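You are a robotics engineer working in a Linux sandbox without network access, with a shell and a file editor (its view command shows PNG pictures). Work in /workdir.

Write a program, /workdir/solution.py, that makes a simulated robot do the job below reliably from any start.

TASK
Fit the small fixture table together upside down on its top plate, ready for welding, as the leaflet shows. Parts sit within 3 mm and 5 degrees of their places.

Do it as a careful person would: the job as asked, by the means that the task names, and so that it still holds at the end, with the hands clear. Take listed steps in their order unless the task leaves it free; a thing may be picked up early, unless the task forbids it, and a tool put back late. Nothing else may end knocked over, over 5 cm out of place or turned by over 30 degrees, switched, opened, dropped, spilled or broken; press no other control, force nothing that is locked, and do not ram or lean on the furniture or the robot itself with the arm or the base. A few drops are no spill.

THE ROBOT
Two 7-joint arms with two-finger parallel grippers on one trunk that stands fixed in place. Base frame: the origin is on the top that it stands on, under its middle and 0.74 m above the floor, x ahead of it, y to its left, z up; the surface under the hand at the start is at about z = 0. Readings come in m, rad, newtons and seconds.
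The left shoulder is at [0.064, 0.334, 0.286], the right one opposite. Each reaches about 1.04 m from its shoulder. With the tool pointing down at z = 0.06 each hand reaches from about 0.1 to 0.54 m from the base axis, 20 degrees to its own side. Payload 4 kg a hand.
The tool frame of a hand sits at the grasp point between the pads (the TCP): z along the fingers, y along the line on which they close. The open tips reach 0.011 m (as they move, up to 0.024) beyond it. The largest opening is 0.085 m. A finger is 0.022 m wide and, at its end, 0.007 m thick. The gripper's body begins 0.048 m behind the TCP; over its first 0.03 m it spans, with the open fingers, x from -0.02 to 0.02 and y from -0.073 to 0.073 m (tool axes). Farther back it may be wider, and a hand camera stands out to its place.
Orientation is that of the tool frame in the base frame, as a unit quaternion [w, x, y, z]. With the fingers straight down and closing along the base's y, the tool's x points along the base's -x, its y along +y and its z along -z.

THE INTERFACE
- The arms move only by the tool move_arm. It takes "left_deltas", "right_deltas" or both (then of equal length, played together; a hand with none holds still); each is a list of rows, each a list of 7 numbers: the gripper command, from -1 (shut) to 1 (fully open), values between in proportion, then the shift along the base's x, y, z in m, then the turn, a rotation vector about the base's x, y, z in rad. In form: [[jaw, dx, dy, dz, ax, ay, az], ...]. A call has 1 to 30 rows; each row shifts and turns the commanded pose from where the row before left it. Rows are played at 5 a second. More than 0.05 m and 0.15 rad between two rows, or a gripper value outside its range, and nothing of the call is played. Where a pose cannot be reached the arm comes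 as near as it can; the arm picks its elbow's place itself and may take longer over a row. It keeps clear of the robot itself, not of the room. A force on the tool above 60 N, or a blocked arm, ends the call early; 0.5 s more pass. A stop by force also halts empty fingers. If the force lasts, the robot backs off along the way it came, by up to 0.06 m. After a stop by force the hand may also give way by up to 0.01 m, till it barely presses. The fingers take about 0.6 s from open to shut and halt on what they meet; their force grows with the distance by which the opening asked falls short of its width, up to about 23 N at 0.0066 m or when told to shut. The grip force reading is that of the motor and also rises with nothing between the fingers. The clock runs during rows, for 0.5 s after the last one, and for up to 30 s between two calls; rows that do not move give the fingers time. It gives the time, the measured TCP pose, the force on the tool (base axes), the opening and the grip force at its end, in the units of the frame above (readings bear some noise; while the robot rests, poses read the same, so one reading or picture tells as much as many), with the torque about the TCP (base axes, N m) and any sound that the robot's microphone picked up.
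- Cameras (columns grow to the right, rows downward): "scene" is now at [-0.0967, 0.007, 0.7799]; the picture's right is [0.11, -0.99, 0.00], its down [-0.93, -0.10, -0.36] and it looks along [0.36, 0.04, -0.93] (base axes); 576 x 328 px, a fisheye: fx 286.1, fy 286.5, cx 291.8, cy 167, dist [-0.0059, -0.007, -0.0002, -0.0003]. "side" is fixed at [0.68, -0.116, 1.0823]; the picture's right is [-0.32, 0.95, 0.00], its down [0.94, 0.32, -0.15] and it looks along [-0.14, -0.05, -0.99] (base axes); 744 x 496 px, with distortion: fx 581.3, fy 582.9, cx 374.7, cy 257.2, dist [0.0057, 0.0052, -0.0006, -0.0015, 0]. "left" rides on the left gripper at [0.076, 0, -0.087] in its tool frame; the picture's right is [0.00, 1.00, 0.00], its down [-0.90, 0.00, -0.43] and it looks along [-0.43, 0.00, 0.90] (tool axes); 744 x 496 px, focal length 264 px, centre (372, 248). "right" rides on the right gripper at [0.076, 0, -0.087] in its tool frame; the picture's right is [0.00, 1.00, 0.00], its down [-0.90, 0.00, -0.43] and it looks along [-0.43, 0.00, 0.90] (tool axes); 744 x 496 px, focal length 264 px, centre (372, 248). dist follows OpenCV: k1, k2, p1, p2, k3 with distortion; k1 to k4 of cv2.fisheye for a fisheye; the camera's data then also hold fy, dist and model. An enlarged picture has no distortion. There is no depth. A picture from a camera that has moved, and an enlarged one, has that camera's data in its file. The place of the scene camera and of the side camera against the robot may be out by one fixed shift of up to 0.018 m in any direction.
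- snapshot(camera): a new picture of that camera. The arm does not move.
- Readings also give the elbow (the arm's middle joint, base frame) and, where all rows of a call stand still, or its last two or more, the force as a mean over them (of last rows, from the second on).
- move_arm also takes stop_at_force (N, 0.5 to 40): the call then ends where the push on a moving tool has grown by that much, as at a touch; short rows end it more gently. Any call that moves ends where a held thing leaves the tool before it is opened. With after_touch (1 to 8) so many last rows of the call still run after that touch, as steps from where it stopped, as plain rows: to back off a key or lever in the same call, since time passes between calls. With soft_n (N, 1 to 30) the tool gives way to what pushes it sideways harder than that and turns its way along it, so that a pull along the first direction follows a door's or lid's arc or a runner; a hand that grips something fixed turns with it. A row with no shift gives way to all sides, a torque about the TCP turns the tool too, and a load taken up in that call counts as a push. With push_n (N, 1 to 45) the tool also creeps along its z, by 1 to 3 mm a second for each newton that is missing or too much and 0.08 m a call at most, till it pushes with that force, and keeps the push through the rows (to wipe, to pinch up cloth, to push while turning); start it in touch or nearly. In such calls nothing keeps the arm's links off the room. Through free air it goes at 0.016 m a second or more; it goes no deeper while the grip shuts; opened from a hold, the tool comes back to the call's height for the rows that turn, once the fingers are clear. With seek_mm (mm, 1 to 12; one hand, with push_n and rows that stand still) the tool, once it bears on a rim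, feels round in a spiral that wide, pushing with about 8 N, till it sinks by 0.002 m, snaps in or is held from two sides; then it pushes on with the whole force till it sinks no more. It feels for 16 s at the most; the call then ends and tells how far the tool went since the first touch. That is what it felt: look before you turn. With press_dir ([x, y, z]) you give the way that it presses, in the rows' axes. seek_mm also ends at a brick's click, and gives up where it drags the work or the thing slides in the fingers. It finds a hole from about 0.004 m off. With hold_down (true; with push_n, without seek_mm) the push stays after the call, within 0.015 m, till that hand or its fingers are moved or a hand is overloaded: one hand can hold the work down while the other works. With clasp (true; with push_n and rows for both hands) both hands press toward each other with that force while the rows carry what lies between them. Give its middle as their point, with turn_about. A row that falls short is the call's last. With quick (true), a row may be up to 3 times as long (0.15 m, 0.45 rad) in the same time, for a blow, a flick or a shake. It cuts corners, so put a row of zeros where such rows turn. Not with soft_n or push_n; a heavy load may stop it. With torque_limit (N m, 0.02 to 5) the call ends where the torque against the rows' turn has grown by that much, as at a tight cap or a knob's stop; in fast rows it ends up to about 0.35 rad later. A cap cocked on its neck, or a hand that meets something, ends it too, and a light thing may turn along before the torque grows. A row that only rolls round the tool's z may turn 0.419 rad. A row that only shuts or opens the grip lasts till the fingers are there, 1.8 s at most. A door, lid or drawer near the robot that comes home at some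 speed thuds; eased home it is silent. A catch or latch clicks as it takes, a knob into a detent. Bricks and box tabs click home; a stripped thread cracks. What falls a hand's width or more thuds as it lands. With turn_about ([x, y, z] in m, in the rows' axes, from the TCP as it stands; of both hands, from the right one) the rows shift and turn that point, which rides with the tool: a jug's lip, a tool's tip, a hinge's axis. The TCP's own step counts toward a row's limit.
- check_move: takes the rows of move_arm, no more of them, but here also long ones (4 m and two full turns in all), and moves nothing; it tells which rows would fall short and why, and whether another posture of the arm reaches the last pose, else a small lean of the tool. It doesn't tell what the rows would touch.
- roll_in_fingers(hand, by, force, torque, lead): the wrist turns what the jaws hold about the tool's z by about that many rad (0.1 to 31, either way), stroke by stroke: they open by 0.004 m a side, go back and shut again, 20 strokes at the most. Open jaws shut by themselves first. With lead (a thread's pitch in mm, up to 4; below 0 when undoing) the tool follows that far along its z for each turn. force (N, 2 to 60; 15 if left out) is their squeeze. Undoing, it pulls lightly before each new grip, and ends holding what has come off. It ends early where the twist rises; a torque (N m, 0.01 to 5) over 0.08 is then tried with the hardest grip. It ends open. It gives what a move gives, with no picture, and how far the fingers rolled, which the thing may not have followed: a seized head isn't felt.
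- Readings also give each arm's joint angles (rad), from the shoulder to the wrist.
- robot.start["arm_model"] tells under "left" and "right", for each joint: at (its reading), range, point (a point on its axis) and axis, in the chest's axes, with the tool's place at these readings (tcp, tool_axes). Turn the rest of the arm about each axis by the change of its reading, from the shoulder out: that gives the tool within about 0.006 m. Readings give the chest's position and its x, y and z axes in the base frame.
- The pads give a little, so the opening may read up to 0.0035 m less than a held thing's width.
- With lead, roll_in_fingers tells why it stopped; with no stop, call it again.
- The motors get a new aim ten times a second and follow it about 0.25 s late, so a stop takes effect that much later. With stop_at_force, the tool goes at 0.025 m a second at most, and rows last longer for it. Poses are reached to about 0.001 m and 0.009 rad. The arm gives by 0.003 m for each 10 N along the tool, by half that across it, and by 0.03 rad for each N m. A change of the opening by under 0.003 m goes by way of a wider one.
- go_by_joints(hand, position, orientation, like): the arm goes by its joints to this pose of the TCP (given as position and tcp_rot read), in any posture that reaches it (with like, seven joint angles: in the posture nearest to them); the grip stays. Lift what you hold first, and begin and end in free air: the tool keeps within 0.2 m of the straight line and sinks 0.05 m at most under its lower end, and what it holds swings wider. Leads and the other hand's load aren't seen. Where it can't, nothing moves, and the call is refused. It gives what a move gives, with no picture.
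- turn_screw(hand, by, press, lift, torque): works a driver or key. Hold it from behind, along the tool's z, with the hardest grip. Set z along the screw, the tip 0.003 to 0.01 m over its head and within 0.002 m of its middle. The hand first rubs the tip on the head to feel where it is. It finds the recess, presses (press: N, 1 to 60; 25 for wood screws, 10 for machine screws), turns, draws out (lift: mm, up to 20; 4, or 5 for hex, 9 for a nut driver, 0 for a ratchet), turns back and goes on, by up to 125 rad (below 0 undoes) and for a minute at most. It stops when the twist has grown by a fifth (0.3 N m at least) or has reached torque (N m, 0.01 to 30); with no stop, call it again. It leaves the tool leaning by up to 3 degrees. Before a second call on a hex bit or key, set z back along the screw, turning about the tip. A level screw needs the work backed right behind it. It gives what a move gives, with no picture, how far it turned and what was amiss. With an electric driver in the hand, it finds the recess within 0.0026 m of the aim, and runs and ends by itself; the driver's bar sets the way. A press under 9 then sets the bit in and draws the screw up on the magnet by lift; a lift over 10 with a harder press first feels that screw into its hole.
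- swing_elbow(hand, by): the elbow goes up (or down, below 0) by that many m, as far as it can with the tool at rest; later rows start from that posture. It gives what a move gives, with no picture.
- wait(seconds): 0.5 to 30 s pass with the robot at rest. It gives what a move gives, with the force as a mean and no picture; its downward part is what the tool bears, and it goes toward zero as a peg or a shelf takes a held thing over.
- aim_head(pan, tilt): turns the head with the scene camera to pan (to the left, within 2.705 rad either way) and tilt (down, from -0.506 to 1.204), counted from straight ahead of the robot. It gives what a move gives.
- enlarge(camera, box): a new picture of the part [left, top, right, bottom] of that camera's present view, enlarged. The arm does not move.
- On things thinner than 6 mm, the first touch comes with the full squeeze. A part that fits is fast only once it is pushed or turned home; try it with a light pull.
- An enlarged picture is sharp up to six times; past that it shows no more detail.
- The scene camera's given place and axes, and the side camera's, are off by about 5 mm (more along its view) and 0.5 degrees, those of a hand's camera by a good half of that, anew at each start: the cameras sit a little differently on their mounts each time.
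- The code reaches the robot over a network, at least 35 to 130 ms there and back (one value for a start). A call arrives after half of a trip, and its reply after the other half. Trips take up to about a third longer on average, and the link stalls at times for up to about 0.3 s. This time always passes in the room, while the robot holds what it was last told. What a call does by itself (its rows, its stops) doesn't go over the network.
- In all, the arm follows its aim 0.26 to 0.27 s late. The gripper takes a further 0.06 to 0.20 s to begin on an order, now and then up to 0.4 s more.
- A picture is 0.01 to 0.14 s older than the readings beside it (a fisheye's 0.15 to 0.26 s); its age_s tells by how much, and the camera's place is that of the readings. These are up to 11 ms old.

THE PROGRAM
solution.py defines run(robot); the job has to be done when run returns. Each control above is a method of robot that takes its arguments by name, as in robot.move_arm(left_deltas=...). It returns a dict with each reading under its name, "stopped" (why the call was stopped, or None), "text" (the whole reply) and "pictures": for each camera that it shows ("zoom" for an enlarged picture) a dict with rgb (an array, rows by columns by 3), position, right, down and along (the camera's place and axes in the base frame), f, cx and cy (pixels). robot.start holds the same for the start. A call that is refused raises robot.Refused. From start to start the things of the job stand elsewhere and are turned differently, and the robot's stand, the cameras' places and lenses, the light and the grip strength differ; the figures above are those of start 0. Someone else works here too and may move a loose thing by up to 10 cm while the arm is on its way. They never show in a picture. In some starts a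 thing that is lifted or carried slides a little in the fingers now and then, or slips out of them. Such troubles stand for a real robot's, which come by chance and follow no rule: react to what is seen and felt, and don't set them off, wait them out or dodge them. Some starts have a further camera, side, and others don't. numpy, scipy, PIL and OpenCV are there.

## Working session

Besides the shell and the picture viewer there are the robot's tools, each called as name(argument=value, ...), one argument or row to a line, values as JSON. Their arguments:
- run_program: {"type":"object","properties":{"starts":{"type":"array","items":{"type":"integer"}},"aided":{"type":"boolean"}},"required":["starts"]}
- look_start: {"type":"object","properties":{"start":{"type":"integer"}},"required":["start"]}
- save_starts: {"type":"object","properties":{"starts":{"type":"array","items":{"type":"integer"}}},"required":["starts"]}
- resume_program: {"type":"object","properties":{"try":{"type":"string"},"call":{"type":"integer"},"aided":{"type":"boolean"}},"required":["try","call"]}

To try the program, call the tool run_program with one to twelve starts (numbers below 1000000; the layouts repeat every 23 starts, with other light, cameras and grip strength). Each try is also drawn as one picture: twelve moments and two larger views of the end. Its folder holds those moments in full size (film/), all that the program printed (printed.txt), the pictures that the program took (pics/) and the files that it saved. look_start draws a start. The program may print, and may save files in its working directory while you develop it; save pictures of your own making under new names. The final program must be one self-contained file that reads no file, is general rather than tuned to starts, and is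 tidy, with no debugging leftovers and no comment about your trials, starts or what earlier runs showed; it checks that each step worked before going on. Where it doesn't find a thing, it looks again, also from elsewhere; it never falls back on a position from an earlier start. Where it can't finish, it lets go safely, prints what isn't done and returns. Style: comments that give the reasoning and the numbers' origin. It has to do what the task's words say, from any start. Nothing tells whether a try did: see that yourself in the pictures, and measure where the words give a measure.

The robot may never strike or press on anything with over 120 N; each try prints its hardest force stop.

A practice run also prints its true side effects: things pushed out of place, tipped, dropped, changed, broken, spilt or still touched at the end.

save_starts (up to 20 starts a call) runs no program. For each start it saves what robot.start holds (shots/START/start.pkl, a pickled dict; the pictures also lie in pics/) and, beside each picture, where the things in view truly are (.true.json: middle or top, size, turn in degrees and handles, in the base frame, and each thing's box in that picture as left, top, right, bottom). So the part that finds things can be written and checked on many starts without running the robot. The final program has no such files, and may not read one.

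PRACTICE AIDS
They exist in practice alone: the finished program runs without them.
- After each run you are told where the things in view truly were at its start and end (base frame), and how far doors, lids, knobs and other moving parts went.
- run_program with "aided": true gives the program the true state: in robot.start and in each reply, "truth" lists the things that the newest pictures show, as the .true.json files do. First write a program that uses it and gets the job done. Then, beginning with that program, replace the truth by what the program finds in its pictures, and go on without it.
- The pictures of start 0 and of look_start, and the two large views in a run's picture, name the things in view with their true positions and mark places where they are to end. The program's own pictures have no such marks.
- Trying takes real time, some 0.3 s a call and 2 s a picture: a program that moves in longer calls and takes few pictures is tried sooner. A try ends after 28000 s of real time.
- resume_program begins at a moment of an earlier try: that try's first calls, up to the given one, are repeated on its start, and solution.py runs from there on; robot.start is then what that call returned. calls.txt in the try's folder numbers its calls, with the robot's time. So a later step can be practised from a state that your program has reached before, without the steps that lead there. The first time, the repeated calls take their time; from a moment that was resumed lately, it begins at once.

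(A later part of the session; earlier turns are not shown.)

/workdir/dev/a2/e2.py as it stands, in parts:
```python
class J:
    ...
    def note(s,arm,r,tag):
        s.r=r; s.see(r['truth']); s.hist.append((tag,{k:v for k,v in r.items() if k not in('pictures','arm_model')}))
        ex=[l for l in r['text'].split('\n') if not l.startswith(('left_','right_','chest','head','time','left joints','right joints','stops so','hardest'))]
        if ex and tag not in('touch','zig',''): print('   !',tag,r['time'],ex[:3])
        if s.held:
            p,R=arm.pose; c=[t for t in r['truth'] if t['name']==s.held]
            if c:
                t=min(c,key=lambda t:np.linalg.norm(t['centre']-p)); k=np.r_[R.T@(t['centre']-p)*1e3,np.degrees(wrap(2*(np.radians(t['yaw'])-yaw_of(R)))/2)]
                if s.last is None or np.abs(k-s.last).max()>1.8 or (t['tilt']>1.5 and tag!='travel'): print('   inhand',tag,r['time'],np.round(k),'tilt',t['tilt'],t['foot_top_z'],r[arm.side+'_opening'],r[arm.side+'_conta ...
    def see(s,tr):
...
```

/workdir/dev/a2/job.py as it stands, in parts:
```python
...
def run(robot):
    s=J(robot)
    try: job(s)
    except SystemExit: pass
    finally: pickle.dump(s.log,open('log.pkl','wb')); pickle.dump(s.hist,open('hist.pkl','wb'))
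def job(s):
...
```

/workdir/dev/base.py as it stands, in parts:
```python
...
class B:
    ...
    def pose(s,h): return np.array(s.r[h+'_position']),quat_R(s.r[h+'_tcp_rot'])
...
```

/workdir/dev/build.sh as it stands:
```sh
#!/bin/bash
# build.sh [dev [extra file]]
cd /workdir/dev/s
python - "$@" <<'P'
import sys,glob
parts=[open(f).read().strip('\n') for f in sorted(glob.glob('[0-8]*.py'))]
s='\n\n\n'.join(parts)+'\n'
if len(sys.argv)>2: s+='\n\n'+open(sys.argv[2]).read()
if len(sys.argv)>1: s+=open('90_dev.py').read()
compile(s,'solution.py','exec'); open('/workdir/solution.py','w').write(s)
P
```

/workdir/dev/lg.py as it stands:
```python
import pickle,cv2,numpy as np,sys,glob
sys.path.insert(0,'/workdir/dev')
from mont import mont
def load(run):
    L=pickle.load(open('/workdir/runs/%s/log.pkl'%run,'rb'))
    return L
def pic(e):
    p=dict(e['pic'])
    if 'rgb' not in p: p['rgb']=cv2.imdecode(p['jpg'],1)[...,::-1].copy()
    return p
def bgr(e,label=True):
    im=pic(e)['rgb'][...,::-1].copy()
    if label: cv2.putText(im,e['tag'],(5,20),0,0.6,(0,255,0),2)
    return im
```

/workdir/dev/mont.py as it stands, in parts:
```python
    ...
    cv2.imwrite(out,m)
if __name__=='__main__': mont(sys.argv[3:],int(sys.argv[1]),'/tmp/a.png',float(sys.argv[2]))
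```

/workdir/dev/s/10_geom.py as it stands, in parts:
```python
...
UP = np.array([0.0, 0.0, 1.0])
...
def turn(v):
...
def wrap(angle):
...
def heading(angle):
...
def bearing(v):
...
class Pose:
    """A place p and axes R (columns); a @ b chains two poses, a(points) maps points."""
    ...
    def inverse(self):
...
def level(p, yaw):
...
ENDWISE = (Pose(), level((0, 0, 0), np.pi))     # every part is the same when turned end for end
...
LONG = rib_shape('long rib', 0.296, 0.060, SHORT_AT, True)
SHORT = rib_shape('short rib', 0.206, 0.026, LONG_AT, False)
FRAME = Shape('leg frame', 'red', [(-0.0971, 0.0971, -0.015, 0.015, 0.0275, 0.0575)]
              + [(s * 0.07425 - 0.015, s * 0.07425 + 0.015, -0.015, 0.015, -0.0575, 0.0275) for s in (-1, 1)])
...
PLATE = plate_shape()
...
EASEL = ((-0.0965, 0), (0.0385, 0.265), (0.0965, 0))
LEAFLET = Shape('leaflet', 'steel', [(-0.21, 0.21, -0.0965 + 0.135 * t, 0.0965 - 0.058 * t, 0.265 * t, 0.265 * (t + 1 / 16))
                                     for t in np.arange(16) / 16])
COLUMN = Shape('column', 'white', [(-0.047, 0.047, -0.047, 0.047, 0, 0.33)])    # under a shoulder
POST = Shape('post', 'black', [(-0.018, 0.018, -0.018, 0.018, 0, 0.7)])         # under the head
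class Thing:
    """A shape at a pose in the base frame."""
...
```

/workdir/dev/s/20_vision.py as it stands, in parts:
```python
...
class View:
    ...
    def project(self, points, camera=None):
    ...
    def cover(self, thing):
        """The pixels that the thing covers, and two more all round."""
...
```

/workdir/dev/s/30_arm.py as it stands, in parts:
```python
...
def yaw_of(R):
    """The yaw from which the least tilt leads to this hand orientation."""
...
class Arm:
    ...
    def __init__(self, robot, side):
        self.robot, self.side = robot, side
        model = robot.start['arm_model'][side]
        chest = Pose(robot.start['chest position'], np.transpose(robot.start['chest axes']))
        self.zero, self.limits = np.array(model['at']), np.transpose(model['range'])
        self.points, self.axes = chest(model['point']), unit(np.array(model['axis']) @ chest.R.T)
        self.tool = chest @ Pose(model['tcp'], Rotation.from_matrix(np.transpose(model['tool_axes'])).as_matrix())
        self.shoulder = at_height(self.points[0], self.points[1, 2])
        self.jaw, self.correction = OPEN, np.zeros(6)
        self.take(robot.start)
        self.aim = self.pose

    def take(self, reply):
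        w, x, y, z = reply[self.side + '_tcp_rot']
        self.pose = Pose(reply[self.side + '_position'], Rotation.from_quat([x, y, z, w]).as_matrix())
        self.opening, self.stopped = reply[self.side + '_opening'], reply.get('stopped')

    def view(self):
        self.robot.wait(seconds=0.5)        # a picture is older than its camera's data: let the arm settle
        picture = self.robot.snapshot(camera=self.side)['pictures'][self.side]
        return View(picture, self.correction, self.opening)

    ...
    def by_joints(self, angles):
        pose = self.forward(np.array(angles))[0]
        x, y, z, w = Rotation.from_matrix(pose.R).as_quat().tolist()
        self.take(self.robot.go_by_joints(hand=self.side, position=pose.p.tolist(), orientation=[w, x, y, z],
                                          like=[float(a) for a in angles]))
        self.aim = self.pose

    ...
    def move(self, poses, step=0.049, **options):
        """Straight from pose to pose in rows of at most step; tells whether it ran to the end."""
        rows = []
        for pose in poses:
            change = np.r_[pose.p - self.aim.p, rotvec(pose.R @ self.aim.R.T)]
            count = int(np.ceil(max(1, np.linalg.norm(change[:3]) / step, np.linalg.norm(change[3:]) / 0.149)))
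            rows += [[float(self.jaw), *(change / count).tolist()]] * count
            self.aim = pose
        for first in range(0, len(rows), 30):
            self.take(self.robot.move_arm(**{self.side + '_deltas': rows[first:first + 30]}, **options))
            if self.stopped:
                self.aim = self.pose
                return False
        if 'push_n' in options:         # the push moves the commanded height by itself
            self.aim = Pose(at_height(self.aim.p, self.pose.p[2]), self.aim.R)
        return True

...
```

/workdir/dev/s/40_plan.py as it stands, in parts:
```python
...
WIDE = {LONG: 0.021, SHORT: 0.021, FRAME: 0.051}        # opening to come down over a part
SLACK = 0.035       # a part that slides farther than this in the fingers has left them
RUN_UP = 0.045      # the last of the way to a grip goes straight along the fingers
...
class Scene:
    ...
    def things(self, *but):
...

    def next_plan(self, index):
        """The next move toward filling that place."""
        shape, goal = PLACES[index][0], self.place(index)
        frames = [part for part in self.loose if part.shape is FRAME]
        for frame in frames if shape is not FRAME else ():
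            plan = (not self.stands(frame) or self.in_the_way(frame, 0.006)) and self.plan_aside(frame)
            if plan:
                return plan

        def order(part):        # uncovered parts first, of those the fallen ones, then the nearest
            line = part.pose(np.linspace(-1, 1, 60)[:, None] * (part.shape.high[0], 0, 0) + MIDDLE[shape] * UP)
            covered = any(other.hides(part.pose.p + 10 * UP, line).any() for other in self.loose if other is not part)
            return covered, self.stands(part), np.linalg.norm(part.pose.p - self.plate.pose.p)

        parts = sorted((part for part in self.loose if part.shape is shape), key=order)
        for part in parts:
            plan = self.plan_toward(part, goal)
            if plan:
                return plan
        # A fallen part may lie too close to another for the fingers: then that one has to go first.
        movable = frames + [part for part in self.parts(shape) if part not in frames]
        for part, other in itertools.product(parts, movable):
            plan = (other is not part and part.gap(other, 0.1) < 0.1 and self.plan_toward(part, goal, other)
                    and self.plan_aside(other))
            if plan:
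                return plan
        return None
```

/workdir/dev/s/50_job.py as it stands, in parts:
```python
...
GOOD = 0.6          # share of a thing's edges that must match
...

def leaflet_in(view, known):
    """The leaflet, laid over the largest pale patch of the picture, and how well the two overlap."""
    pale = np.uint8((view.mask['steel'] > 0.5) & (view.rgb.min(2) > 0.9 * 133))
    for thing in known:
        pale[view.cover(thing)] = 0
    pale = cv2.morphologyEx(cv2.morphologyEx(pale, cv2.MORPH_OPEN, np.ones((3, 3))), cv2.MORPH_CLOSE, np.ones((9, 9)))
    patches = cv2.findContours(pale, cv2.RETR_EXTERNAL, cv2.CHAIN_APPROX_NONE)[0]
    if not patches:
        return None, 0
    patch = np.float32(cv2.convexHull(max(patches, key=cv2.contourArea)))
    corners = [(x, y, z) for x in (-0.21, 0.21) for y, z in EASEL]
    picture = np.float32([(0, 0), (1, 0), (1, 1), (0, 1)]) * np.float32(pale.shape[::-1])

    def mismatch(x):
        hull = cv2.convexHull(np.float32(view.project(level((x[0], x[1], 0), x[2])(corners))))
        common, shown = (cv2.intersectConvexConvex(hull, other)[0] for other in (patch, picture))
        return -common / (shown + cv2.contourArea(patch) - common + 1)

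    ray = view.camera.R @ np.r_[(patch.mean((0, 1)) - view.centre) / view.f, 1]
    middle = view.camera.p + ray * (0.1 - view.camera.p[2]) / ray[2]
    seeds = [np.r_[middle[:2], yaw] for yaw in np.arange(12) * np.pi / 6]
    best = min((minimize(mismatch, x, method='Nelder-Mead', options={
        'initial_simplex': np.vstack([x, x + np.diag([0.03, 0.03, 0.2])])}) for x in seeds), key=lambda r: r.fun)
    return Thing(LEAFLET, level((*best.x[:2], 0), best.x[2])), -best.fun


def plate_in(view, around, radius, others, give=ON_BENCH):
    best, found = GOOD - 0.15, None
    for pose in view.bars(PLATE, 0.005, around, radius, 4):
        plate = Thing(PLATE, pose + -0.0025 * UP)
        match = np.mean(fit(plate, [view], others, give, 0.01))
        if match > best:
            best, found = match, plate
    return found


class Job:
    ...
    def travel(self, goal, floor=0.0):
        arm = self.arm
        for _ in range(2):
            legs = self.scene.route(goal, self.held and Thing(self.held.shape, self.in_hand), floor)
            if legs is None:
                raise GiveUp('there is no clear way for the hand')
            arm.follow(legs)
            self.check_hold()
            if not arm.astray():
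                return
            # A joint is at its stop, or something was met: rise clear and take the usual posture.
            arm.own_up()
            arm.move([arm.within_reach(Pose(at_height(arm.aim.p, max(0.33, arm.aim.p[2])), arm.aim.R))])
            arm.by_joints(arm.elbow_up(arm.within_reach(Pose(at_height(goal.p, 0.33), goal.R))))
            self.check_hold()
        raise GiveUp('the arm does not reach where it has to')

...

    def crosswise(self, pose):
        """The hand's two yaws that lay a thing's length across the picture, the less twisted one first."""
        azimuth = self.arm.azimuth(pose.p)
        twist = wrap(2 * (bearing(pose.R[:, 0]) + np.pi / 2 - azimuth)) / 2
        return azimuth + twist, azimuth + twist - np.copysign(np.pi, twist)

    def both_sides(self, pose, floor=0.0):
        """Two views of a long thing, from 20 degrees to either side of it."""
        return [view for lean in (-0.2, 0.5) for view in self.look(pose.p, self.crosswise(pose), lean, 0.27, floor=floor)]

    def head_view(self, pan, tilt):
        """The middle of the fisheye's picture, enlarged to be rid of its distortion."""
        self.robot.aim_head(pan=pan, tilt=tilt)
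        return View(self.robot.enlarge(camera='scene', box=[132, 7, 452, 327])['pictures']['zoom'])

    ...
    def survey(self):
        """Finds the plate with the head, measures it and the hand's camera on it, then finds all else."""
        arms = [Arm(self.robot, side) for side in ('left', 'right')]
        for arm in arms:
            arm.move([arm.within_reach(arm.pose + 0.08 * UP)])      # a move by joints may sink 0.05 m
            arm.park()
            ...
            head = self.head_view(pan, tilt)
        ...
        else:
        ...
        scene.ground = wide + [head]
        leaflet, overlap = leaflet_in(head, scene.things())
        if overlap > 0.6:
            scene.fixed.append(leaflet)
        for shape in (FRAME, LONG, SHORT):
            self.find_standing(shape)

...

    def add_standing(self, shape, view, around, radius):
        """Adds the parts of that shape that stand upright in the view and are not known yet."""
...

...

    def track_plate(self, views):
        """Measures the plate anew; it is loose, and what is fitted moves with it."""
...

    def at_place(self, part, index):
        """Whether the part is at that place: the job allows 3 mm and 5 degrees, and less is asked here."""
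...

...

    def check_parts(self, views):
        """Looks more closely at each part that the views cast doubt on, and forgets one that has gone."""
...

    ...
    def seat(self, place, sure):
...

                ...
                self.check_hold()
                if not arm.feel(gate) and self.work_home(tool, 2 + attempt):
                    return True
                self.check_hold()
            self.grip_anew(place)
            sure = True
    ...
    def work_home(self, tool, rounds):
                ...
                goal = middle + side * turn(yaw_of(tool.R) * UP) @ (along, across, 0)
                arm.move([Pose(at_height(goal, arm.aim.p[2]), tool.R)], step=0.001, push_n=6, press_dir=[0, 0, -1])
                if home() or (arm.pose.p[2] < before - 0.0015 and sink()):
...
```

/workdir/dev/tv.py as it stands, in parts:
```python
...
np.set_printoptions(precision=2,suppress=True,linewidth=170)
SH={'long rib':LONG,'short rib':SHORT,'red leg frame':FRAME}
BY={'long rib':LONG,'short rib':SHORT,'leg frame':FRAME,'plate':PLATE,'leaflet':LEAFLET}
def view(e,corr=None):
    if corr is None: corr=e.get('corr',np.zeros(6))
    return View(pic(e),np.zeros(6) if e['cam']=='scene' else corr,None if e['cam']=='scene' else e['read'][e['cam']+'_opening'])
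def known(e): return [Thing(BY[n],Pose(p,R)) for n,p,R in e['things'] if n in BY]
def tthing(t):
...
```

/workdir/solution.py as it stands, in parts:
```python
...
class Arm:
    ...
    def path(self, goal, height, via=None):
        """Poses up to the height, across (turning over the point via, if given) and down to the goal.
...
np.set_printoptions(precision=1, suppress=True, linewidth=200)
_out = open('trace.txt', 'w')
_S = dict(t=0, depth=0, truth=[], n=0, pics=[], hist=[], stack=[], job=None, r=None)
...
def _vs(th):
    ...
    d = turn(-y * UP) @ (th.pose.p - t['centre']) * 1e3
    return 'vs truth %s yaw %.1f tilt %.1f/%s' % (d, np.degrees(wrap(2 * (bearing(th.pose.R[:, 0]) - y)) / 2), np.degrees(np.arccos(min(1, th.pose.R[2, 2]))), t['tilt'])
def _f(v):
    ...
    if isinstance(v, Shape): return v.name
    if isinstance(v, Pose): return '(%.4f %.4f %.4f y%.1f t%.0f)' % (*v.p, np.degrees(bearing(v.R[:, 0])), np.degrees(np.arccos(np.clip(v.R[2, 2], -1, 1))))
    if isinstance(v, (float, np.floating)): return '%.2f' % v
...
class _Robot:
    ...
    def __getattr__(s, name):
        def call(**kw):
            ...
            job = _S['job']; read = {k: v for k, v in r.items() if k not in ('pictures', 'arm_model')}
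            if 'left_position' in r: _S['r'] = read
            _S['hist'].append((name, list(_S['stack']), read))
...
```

```bash
cd /workdir && cat > dev/s/90_dev.py <<'E'


# ================= development recorder (never part of the final file) =================
import pickle, sys, traceback, functools, time as _time
np.set_printoptions(precision=1, suppress=True, linewidth=200)
_out = open('trace.txt', 'w')
_S = dict(t=0, depth=0, truth=[], n=0, pics=[], hist=[], stack=[], job=None, r=None, last={}, notes=[])
_SH = {'long rib': LONG, 'short rib': SHORT, 'red leg frame': FRAME}
_HOOK = globals().get('_HOOK')
def _log(*a): print('%6.1f c%.0f #%d' % (_S['t'], _time.process_time(), _S['n']), ' ' * _S['depth'], *a, file=_out, flush=True)
def _vs(th):
    c = [t for t in _S['truth'] if _SH.get(t['name'], PLATE if 'plate' in t['name'] else LEAFLET if 'leaf' in t['name'] else None) is th.shape]
    if not c: return ''
    t = min(c, key=lambda t: np.linalg.norm(t['centre'] - th.pose.p)); y = np.radians(t['yaw'])
    d = turn(-y * UP) @ (th.pose.p - t['centre']) * 1e3
    return 'vs truth %s yaw %.1f tilt %.1f/%s' % (d, np.degrees(wrap(2 * (bearing(th.pose.R[:, 0]) - y)) / 2), np.degrees(np.arccos(min(1, th.pose.R[2, 2]))), t['tilt'])
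def _f(v):
    if isinstance(v, Thing): return '%s@%s' % (v.shape.name, _f(v.pose))
    if isinstance(v, Shape): return v.name
    if isinstance(v, Plan): return 'PLAN %s %s goal %s' % (_f(v.part), _f(v.grip), _f(v.goal))
    if isinstance(v, Grip): return '[%s cost %.2f tool-tilt %.0f roll %.0f]' % ('top' if v.upright else 'side', v.cost, np.degrees(np.arccos(-v.start.R[2, 2])), np.degrees(np.arcsin(v.pose.R[2, 1])))
    if isinstance(v, Pose): return '(%.4f %.4f %.4f y%.1f t%.0f)' % (*v.p, np.degrees(bearing(v.R[:, 0])), np.degrees(np.arccos(np.clip(v.R[2, 2], -1, 1))))
    if isinstance(v, (float, np.floating)): return '%.2f' % v
    if isinstance(v, np.ndarray) and v.shape == (3,): return '[%.3f %.3f %.3f]' % tuple(v)
    if isinstance(v, tuple) and len(v) < 5: return ' '.join(map(_f, v))
    if isinstance(v, (bool, np.bool_, int, np.integer)) or v is None: return str(v)
    if isinstance(v, list): return 'x%d' % len(v)
    return '.'
class _Robot:
    def __init__(s, robot): s._r = robot; s.start = robot.start; s.Refused = robot.Refused; _S['truth'] = robot.start.get('truth') or []
    def __getattr__(s, name):
        def call(**kw):
            job = _S['job']
            if _HOOK and name == 'move_arm': kw = _HOOK(job, kw) or kw
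            try: r = getattr(s._r, name)(**kw)
            except s.Refused as e: _log('REFUSED', name, e); raise
            _S['n'] += 1; _S['t'] = r.get('time', _S['t']); _S['truth'] = r.get('truth') or _S['truth']
            read = {k: v for k, v in r.items() if k not in ('pictures', 'arm_model')}
            if 'left_position' in r: _S['r'] = read
            _S['hist'].append((name, list(_S['stack']), read))
            for t in r.get('truth') or []:
                if 'plate' in t['name'] or 'leaf' in t['name']:
                    o = _S['last'].get(t['name'], t); _S['last'][t['name']] = t
                    if np.linalg.norm(np.subtract(o['centre'], t['centre'])) > 0.0015: _log('MOVED', t['name'], o['centre'], t['centre'], o['yaw'], t['yaw'])
            if name in ('snapshot', 'enlarge'):
                p = dict(r['pictures'][kw['camera'] if name == 'snapshot' else 'zoom'])
                p['jpg'] = cv2.imencode('.jpg', p.pop('rgb')[..., ::-1], [cv2.IMWRITE_JPEG_QUALITY, 96, cv2.IMWRITE_JPEG_SAMPLING_FACTOR, cv2.IMWRITE_JPEG_SAMPLING_FACTOR_444])[1]
                st = dict(corr=job.arm.correction, things=[(t.shape.name, t.pose.p, t.pose.R) for t in job.scene.things()],
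                          racks={k.name: (t.pose.p, t.pose.R) for k, t in job.scene.racks.items()},
                          fitted={k: (t.pose.p, t.pose.R) for k, t in job.scene.fitted.items()},
                          held=job.held and (job.held.shape.name, job.in_hand.p, job.in_hand.R)) if job and job.scene else {}
                _S['pics'].append(dict(tag='/'.join(_S['stack'][-3:]), n=_S['n'], cam=kw['camera'], pic=p, read=_S['r'], truth=r.get('truth'), **st))
                _log('picture', len(_S['pics']) - 1)
            elif name == 'go_by_joints': _log('  by joints', np.array(kw['like']), r.get('stopped') or '')
            elif name == 'move_arm' and job and job.arm:
                a = job.arm; h = a.side; p = np.array(r[h + '_position']); opts = {k: v for k, v in kw.items() if 'deltas' not in k and k != 'press_dir'}
                ex = [l for l in r['text'].split('\n') if 'short' in l or 'sound' in l or 'heard' in l or 'left the' in l]
                if opts or r['stopped'] or ex or np.linalg.norm(p - a.aim.p) > 0.006 and len(kw.get(h + '_deltas', ())) < 30:
                    _log('  move', list(opts), 'pos-aim', turn(-yaw_of(a.aim.R) * UP) @ (p - a.aim.p) * 1e3, 'z %.1f' % (p[2] * 1e3), 'F', turn(-yaw_of(a.aim.R) * UP) @ r[h + '_contact_force'], 'o %.1f' % (r[h + '_opening'] * 1e3), (r['stopped'] or '')[:40], [l[:90] for l in ex] or '')
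            return r
        return call
def _trace(cls, name):
    fn = getattr(cls, name)
    @functools.wraps(fn)
    def w(self, *a, **k):
        if cls is Job: _S['job'] = self
        job = _S['job']; quiet = name in ('measure', 'track_plate', 'confirm', 'next_plan', 'route', 'add_standing', 'look', 'travel', 'note'); c0 = _time.process_time()
        if not quiet: _log('>', name, *map(_f, a))
        _S['depth'] += 1; _S['stack'].append(name)
        try: r = fn(self, *a, **k)
        except Exception as e: _log('!', name, repr(e), [(t['centre'], t['yaw'], t['tilt']) for t in _S['truth'] if job.held and _SH.get(t['name']) is job.held.shape] if name in ('advance',) else ''); raise
        finally: _S['depth'] -= 1; _S['stack'].pop()
        cpu = _time.process_time() - c0
        if name == 'measure':
            if r > 0.5 or 'inspect' in _S['stack'][-1:] or 'check_parts' in _S['stack'][-1:]: _log('<', name, _f(float(r)), _f(a[0]), _vs(a[0]), _f(_S.get('match')))
        elif name == 'confirm':
            if r is not None and not r: _log('<', name, r, _f(a[0]), _f(_S.get('match')), _f(_S.get('fitted')), _vs(a[0]))
        elif name == 'track_plate': _log('<', name, _f(r), _f(_S.get('match')), _f(self.scene.plate), _vs(self.scene.plate), self.scene.plate.error[[0, 1, 5]] * 1e4)
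        elif name == 'route':
            if r is None or cpu > 1.5 or len(r) > 3: _log('<', name, r and 'legs %d height %.3f' % (len(r), r[1][0].p[2]), 'cpu %.1f' % cpu)
        elif name == 'look':
            if not r: _log('<', name, 'NO VIEW', *map(_f, a))
        elif name == 'note': _log('<', name, _f(a[0]), 'loose' if a[0] in self.scene.loose else 'fitted')
        elif name == 'survey': _log('<', name, [t.shape.name[:2] for t in self.scene.loose], [_f(t) + _vs(t) for t in self.scene.fixed if t.shape is LEAFLET], self.arm.correction * 1e3)
        elif name in ('work_home', 'grip_anew', 'pick'): _log('<', name, _f(r), self.held and _vs(Thing(self.held.shape, self.arm.pose @ self.in_hand)))
        elif r is not None and name not in ('head_view', 'both_sides'): _log('<', name, _f(r), 'cpu %.1f' % cpu if cpu > 1.5 else '')
        return r
    setattr(cls, name, w)
for _n in [n for n, f in vars(Job).items() if callable(f) and n[0] != '_' and n not in ('check_hold', 'crosswise', 'stops', 'at_place')]: _trace(Job, _n)
for _n in ('next_plan', 'route'): _trace(Scene, _n)
_fit = fit
def fit(*a, **k):
    r = _fit(*a, **k); _S['match'] = tuple(map(float, r)); _S['fitted'] = a[0].pose; return r
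_run = run
def run(robot):
    try: _run(_Robot(robot))
    except Exception: _log(traceback.format_exc()); print('CRASH', traceback.format_exc()[-300:])
    finally:
        _log('END'); pickle.dump(_S['pics'], open('log.pkl', 'wb')); pickle.dump(_S['hist'], open('hist.pkl', 'wb'))
E
dev/build.sh dev && cat > dev/t_leaf.py <<'E'
exec(open('/workdir/dev/tv.py').read())
import glob,os
for d in sorted(glob.glob('/workdir/runs/01[3-6]_*')):
    run=os.path.basename(d)
    try: L=load(run)
    except Exception as e: print(run,e); continue
    es=[e for e in L if e['cam']=='scene']
    if not es: print(run,'no scene'); continue
    e=es[0]; v=view(e); t0=time.time()
    plate=plate_in(v,0.45*heading(0),0.45,[],(0.02,0.02,0.02,0.02,0.02,0.1)); t1=time.time()
    tr={t['name']:t for t in e['truth']}
    known_=[plate]+[Thing(COLUMN,Pose((0.064,s*0.334,0))) for s in (-1,1)]+[Thing(POST,Pose())]
    lf,ov=leaflet_in(v,known_)
    print(run,plate and plate.pose.p,'%.1fs'%(t1-t0),lf.pose.p,np.degrees(bearing(lf.pose.R[:,0])).round(),round(ov,2),tr.get('leaflet',{}).get('centre'),tr.get('leaflet',{}).get('yaw'),'%.1fs'%(time.time()-t1))
E
python dev/t_leaf.py
```

```text
013_start0 [ 0.39 -0.23 -0.  ] 0.3s [ 0.32 -0.52  0.  ] 107.0 0.68 None None 0.1s
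013_start1 [ 0.47  0.14 -0.  ] 0.3s [ 0.67 -0.22  0.  ] 4.0 0.79 None None 0.1s
013_start10 [ 0.45  0.13 -0.01] 0.3s [ 0.35 -0.2   0.  ] 169.0 0.92 None None 0.1s
013_start11 [ 0.45  0.13 -0.  ] 0.3s [ 0.68 -0.22  0.  ] 4.0 0.81 None None 0.1s
013_start12 [0.44 0.13 0.  ] 0.3s [ 0.76 -0.19  0.  ] 159.0 0.38 None None 0.1s
013_start2 [ 0.44  0.13 -0.  ] 0.3s [ 0.43 -0.17  0.  ] 170.0 0.66 None None 0.1s
013_start22 [0.46 0.14 0.  ] 0.3s [ 0.36 -0.16  0.  ] -172.0 0.82 None None 0.1s
013_start5 [ 0.44  0.14 -0.  ] 0.3s [ 0.63 -0.19  0.  ] 8.0 0.77 None None 0.1s
013_start6 [0.44 0.12 0.  ] 0.3s [ 0.48 -0.18  0.  ] -171.0 0.84 None None 0.1s
013_start7 [ 0.41  0.22 -0.  ] 0.3s [0.36 0.61 0.  ] -112.0 0.76 None None 0.1s
013_start8 [0.45 0.14 0.  ] 0.3s [ 0.43 -0.16  0.  ] 167.0 0.61 None None 0.1s
013_start9 [0.45 0.13 0.01] 0.3s [ 0.64 -0.23  0.  ] -1.0 0.81 None None 0.1s
014_start4 [Errno 2] No such file or directory: '/workdir/runs/014_start4/log.pkl'
014_start9 [Errno 2] No such file or directory: '/workdir/runs/014_start9/log.pkl'
015_start10 no scene
016_start24 [0.43 0.15 0.01] 0.3s [ 0.63 -0.21  0.  ] 4.0 0.79 None None 0.1s
016_start28 [ 0.45  0.12 -0.01] 0.3s [ 0.62 -0.2   0.  ] 6.0 0.81 None None 0.1s
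016_start30 [ 0.41  0.21 -0.  ] 0.3s [0.35 0.6  0.  ] -108.0 0.78 None None 0.1s
```

```bash
cd /workdir && cat > dev/t_leaf.py <<'E'
exec(open('/workdir/dev/tv.py').read())
import glob,os,json
ims=[]
for d in sorted(glob.glob('/workdir/runs/013_*')):
    run=os.path.basename(d); n=int(run.split('start')[1])
    L=load(run)
    e=[e for e in L if e['cam']=='scene'][0]; v=view(e)
    plate=plate_in(v,0.45*heading(0),0.45,[],(0.02,0.02,0.02,0.02,0.02,0.1))
    tr={t['name']:t for f in glob.glob('/workdir/shots/%d/pics/*.true.json'%n) for t in json.load(open(f))['things']}
    known_=[plate]+[Thing(COLUMN,Pose((0.064,s*0.334,0))) for s in (-1,1)]+[Thing(POST,Pose())]
    lf,ov=leaflet_in(v,known_)
    print(run,lf.pose.p,np.degrees(bearing(lf.pose.R[:,0])).round(),round(ov,2),tr.get('leaflet',{}).get('centre'),tr.get('leaflet',{}).get('yaw'))
    im=bgr(e,False)
    corners = [(x, y, z) for x in (-0.21, 0.21) for y, z in EASEL]
    cv2.polylines(im,[cv2.convexHull(np.int32(v.project(lf.pose(corners))))],True,(0,255,0),2)
    t=tr['leaflet']
    for k,c in ((0,(0,0,255)),(180,(255,0,0))): cv2.polylines(im,[cv2.convexHull(np.int32(v.project(level((*t['centre'][:2],0),np.radians(t['yaw']+k))(corners))))],True,c,1)
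    cv2.putText(im,run,(5,20),0,0.7,(0,255,255),2)
    ims.append(cv2.resize(im,(400,400),interpolation=cv2.INTER_AREA))
cv2.imwrite('/tmp/a.png',np.vstack([np.hstack(ims[i:i+4]) for i in (0,4,8)]))
E
python dev/t_leaf.py
```

```text
013_start0 [ 0.32 -0.52  0.  ] 107.0 0.68 [0.294, -0.53, 0.133] 123.0
013_start1 [ 0.67 -0.22  0.  ] 4.0 0.79 [0.536, -0.139, 0.133] -176.0
013_start10 [ 0.35 -0.2   0.  ] 169.0 0.92 [0.357, -0.174, 0.133] 169.0
013_start11 [ 0.68 -0.22  0.  ] 4.0 0.81 [0.565, -0.142, 0.133] -174.0
013_start12 [ 0.76 -0.19  0.  ] 159.0 0.38 [0.559, -0.145, 0.133] 163.0
013_start2 [ 0.43 -0.17  0.  ] 170.0 0.66 [0.381, -0.136, 0.133] 170.0
013_start22 [ 0.36 -0.16  0.  ] -172.0 0.82 [0.348, -0.156, 0.133] -171.0
013_start5 [ 0.63 -0.19  0.  ] 8.0 0.77 [0.526, -0.116, 0.133] -173.0
013_start6 [ 0.48 -0.18  0.  ] -171.0 0.84 [0.492, -0.154, 0.133] -171.0
013_start7 [0.36 0.61 0.  ] -112.0 0.76 [0.287, 0.526, 0.133] 31.0
013_start8 [ 0.43 -0.16  0.  ] 167.0 0.61 [0.367, -0.143, 0.133] 168.0
013_start9 [ 0.64 -0.23  0.  ] -1.0 0.81 [0.546, -0.158, 0.133] -174.0
```

View /tmp/a.png

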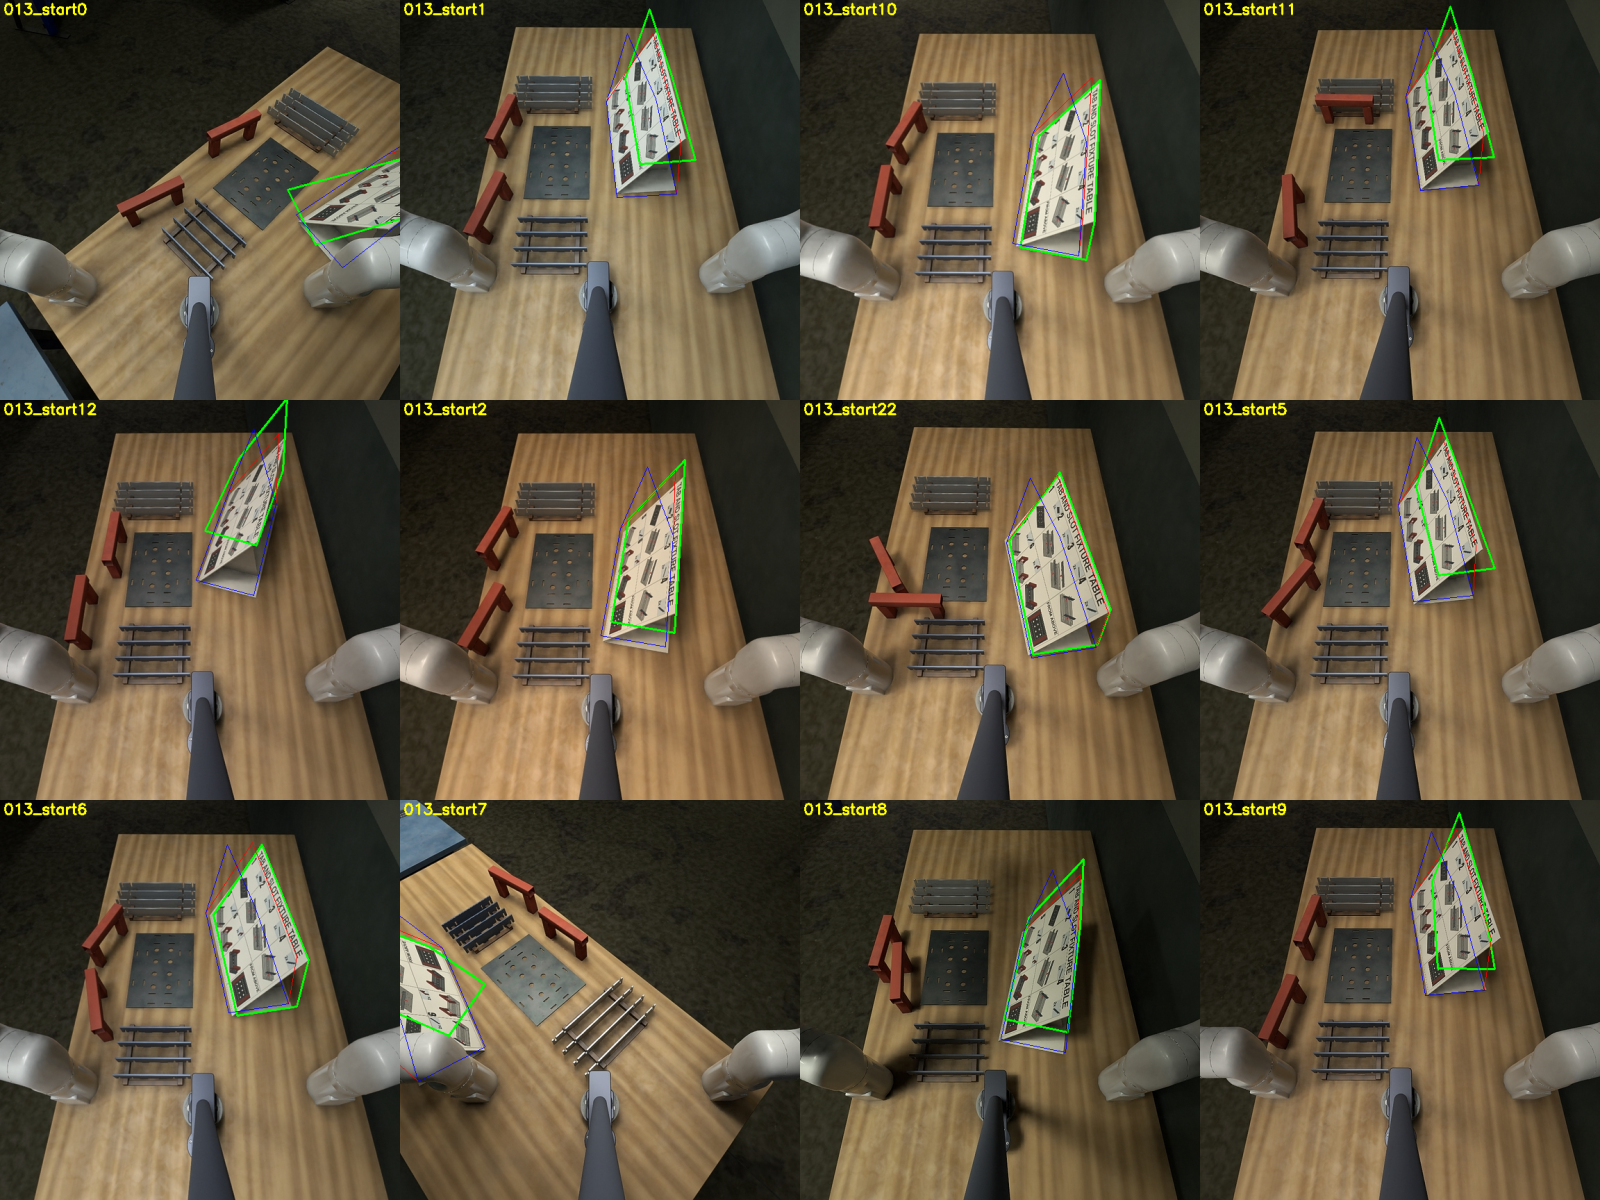

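```bash
cd /workdir && cat > dev/t_leaf2.py <<'E'
exec(open('/workdir/dev/tv.py').read())
import glob,os,json
ims=[]
for d in sorted(glob.glob('/workdir/runs/013_*')):
    run=os.path.basename(d); n=int(run.split('start')[1])
    L=load(run)
    e=[e for e in L if e['cam']=='scene'][0]; v=view(e)
    tr={t['name']:t for f in glob.glob('/workdir/shots/%d/pics/*.true.json'%n) for t in json.load(open(f))['things']}
    t=tr['leaflet']; P=level((*t['centre'][:2],0),np.radians(t['yaw']))
    m=np.zeros(v.clear.shape,np.uint8); cv2.fillConvexPoly(m,cv2.convexHull(np.int32(v.project(P([(x,y,z) for x in (-.19,.19) for y,z in EASEL[:2]])))),1)
    px=v.rgb[m>0]; lg=np.log(px)
    print(run,v.rgb.shape,np.percentile(px[:,2],[25,50,75]),np.percentile(lg[:,0]-lg[:,2],[25,50,75]))
    pale=np.uint8((v.mask['steel'] > 0.5) & (v.rgb.min(2) > 0.9 * 133))
    im=np.clip(v.rgb[...,::-1],0,255).astype('u1'); im[pale>0]=(0,255,0)
    ims.append(cv2.resize(im,(400,400),interpolation=cv2.INTER_AREA))
cv2.imwrite('/tmp/a.png',np.vstack([np.hstack(ims[i:i+4]) for i in (0,4,8)]))
E
python dev/t_leaf2.py
```

```text
013_start0 (576, 576, 3) [ 88.34 151.76 192.53] [0.1  0.11 0.49]
013_start1 (576, 576, 3) [138.53 205.81 211.75] [0.09 0.09 0.1 ]
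013_start10 (576, 576, 3) [126.02 205.56 214.86] [0.09 0.1  0.11]
013_start11 (576, 576, 3) [129.4  205.09 216.08] [0.08 0.09 0.1 ]
013_start12 (576, 576, 3) [105.6  189.16 207.73] [0.09 0.1  0.14]
013_start2 (576, 576, 3) [118.99 208.23 218.94] [0.09 0.11 0.14]
013_start22 (576, 576, 3) [133.77 208.49 220.54] [0.07 0.09 0.1 ]
013_start5 (576, 576, 3) [138.59 213.31 221.74] [0.08 0.09 0.1 ]
013_start6 (576, 576, 3) [123.17 202.05 210.69] [0.08 0.09 0.11]
013_start7 (576, 576, 3) [115.12 198.56 209.12] [0.12 0.13 0.15]
013_start8 (576, 576, 3) [132.79 202.92 225.3 ] [0.06 0.08 0.1 ]
013_start9 (576, 576, 3) [128.77 206.03 213.75] [0.09 0.1  0.11]
```

View /tmp/a.png

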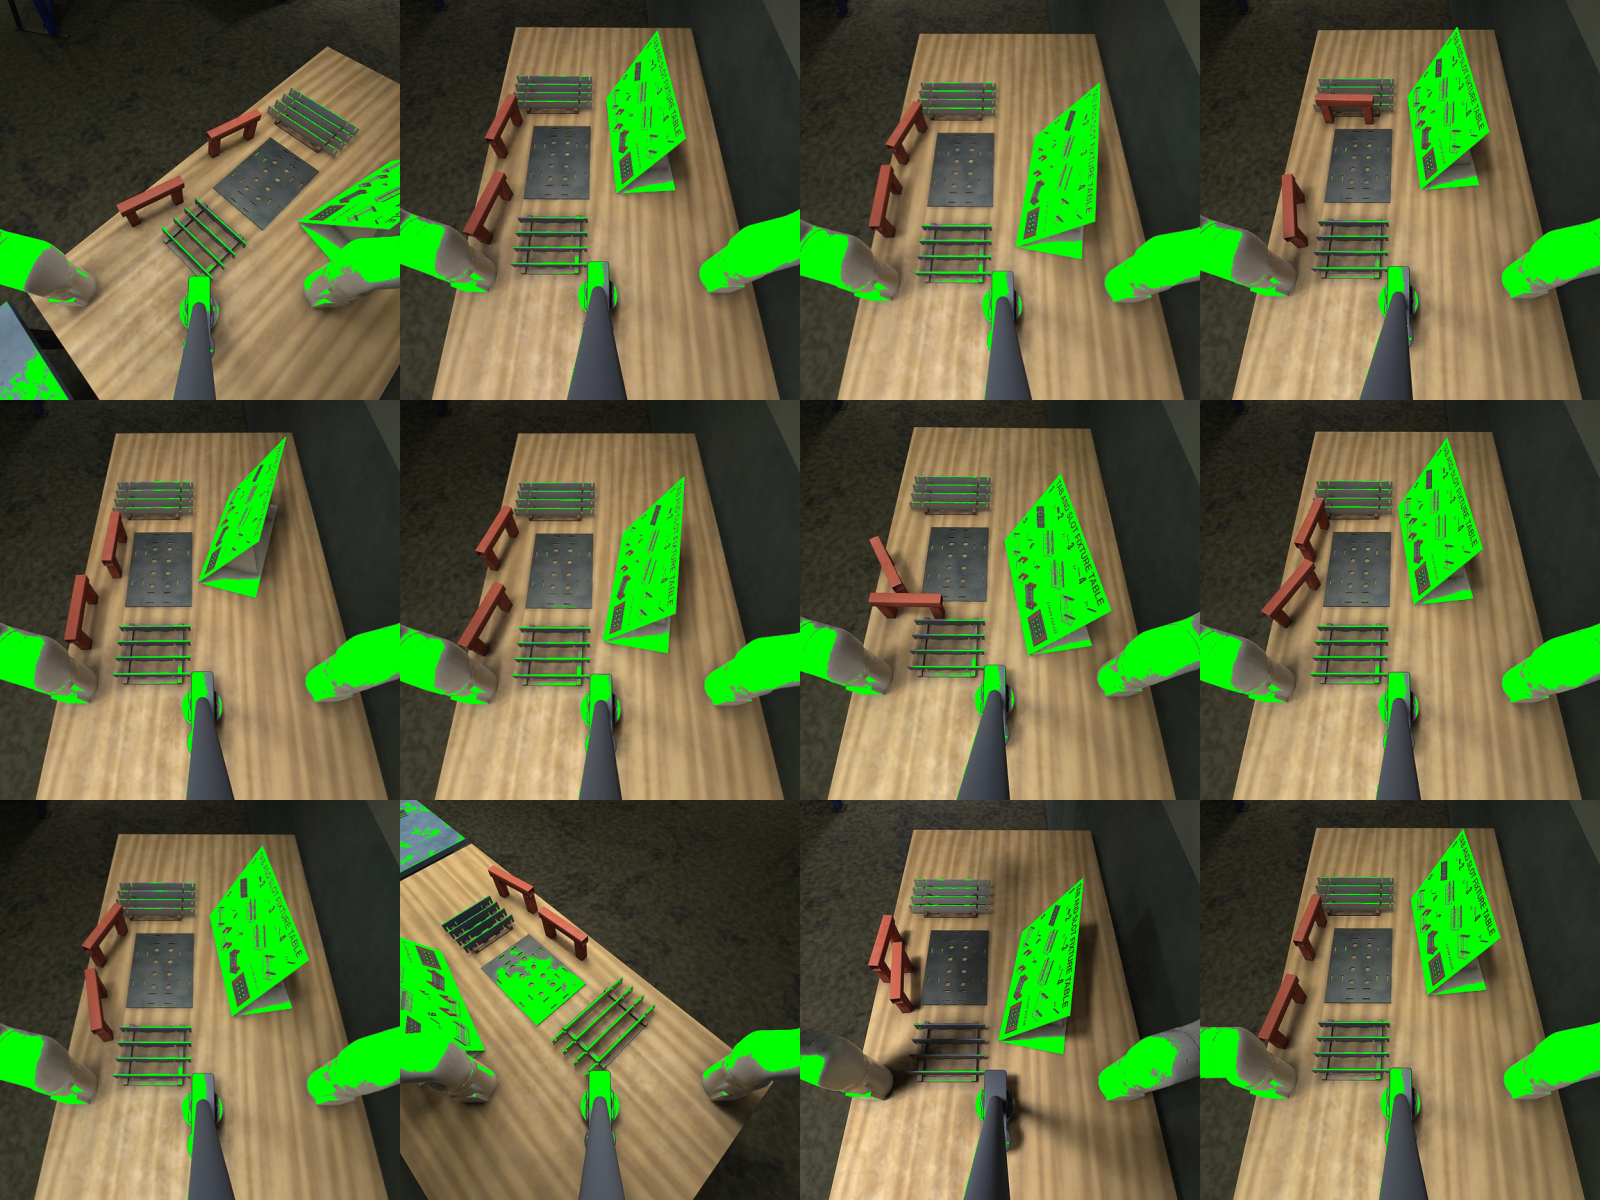

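```bash
cd /workdir && python - <<'P'
import re
p='dev/s/50_job.py'; s=open(p).read()
a=s.index('def leaflet_in'); b=s.index('def plate_in')
s=s[:a]+'''def leaflet_in(view, known):
    """The leaflet, laid over the largest pale patch of the picture; None if it does not match that."""
    shown = ~np.any([view.cover(thing) for thing in known], axis=0)
    pale = np.uint8(shown & (view.mask['steel'] > 0.5) & (view.rgb.min(2) > 120))
    pale = cv2.morphologyEx(pale, cv2.MORPH_OPEN, np.ones((4, 4)))      # rids it of the ribs' bright edges
    patches = cv2.findContours(cv2.dilate(pale, np.ones((3, 3))), cv2.RETR_EXTERNAL, cv2.CHAIN_APPROX_NONE)[0]
    if not patches:
        return None

    def filled(points):
        return (cv2.fillConvexPoly(np.zeros_like(pale), cv2.convexHull(np.int32(points)), 1) > 0) & shown

    def mismatch(x):
        model = filled(view.project(level((x[0], x[1], 0), x[2])(corners)))
        return -np.count_nonzero(model & patch) / np.count_nonzero(model | patch)

    rim = max(patches, key=cv2.contourArea)
    patch, corners = filled(rim), [(x, y, z) for x in (-0.21, 0.21) for y, z in EASEL]
    ray = view.camera.R @ np.r_[(rim.mean((0, 1)) - view.centre) / view.f, 1]
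    middle = view.camera.p + ray * (0.1 - view.camera.p[2]) / ray[2]
    seeds = [np.r_[middle[:2], yaw] for yaw in np.arange(8) * np.pi / 4]
    best = min((minimize(mismatch, x, method='Nelder-Mead', tol=0.002,
                         options={'initial_simplex': np.vstack([x, x + np.diag([0.04, 0.04, 0.3])])})
                for x in seeds), key=lambda result: result.fun)
    return Thing(LEAFLET, level((*best.x[:2], 0), best.x[2])) if -best.fun > GOOD else None


'''+s[b:]
s=s.replace('''        leaflet, overlap = leaflet_in(head, scene.things())
        if overlap > 0.6:
            scene.fixed.append(leaflet)
''','''        # When the head looked, the upper arms stood upright on their columns.
        leaflet = leaflet_in(head, scene.things() + [Thing(COLUMN, thing.pose + 0.33 * UP) for thing in scene.fixed])
        if leaflet:
            scene.fixed.append(leaflet)
''')
open(p,'w').write(s)
p='dev/t_leaf.py'; s=open(p).read()
s=s.replace("lf,ov=leaflet_in(v,known_)","t0=time.time(); lf=leaflet_in(v,known_+[Thing(COLUMN,k.pose+0.33*UP) for k in known_[1:]]); ov=time.time()-t0")
s=s.replace("    tr={t","    tr0={t['name']:t for f in glob.glob('/workdir/shots/%d/pics/*.true.json'%n) for t in json.load(open(f))['things']}['slotted top plate']; tp=tthing(tr0); tp.pose=tp.pose@ENDWISE[int(tp.pose.R[:,0]@plate.pose.R[:,0]<0)]; v.camera=tp.pose@plate.pose.inverse()@v.camera; plate=tp\n    tr={t")
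open(p,'w').write(s)
P
python dev/t_leaf.py
```

```text
013_start0 [ 0.32 -0.59  0.  ] 118.0 0.09 [0.294, -0.53, 0.133] 123.0
013_start1 [ 0.56 -0.16  0.  ] -179.0 0.11 [0.536, -0.139, 0.133] -176.0
013_start10 [ 0.36 -0.2   0.  ] 169.0 0.11 [0.357, -0.174, 0.133] 169.0
013_start11 [ 0.64 -0.14  0.  ] 169.0 0.11 [0.565, -0.142, 0.133] -174.0
013_start12 [ 0.56 -0.08  0.  ] 142.0 0.11 [0.559, -0.145, 0.133] 163.0
013_start2 [ 0.42 -0.1   0.  ] 152.0 0.11 [0.381, -0.136, 0.133] 170.0
013_start22 [ 0.43 -0.24  0.  ] 9.0 0.1 [0.348, -0.156, 0.133] -171.0
013_start5 [ 0.55 -0.13  0.  ] -173.0 0.09 [0.526, -0.116, 0.133] -173.0
013_start6 [ 0.5  -0.17  0.  ] -172.0 0.1 [0.492, -0.154, 0.133] -171.0
013_start7 [0.28 0.52 0.  ] 31.0 0.09 [0.287, 0.526, 0.133] 31.0
013_start8 [ 0.41 -0.04  0.  ] 132.0 0.11 [0.367, -0.143, 0.133] 168.0
013_start9 [ 0.59 -0.14  0.  ] -29.0 0.11 [0.546, -0.158, 0.133] -174.0
```

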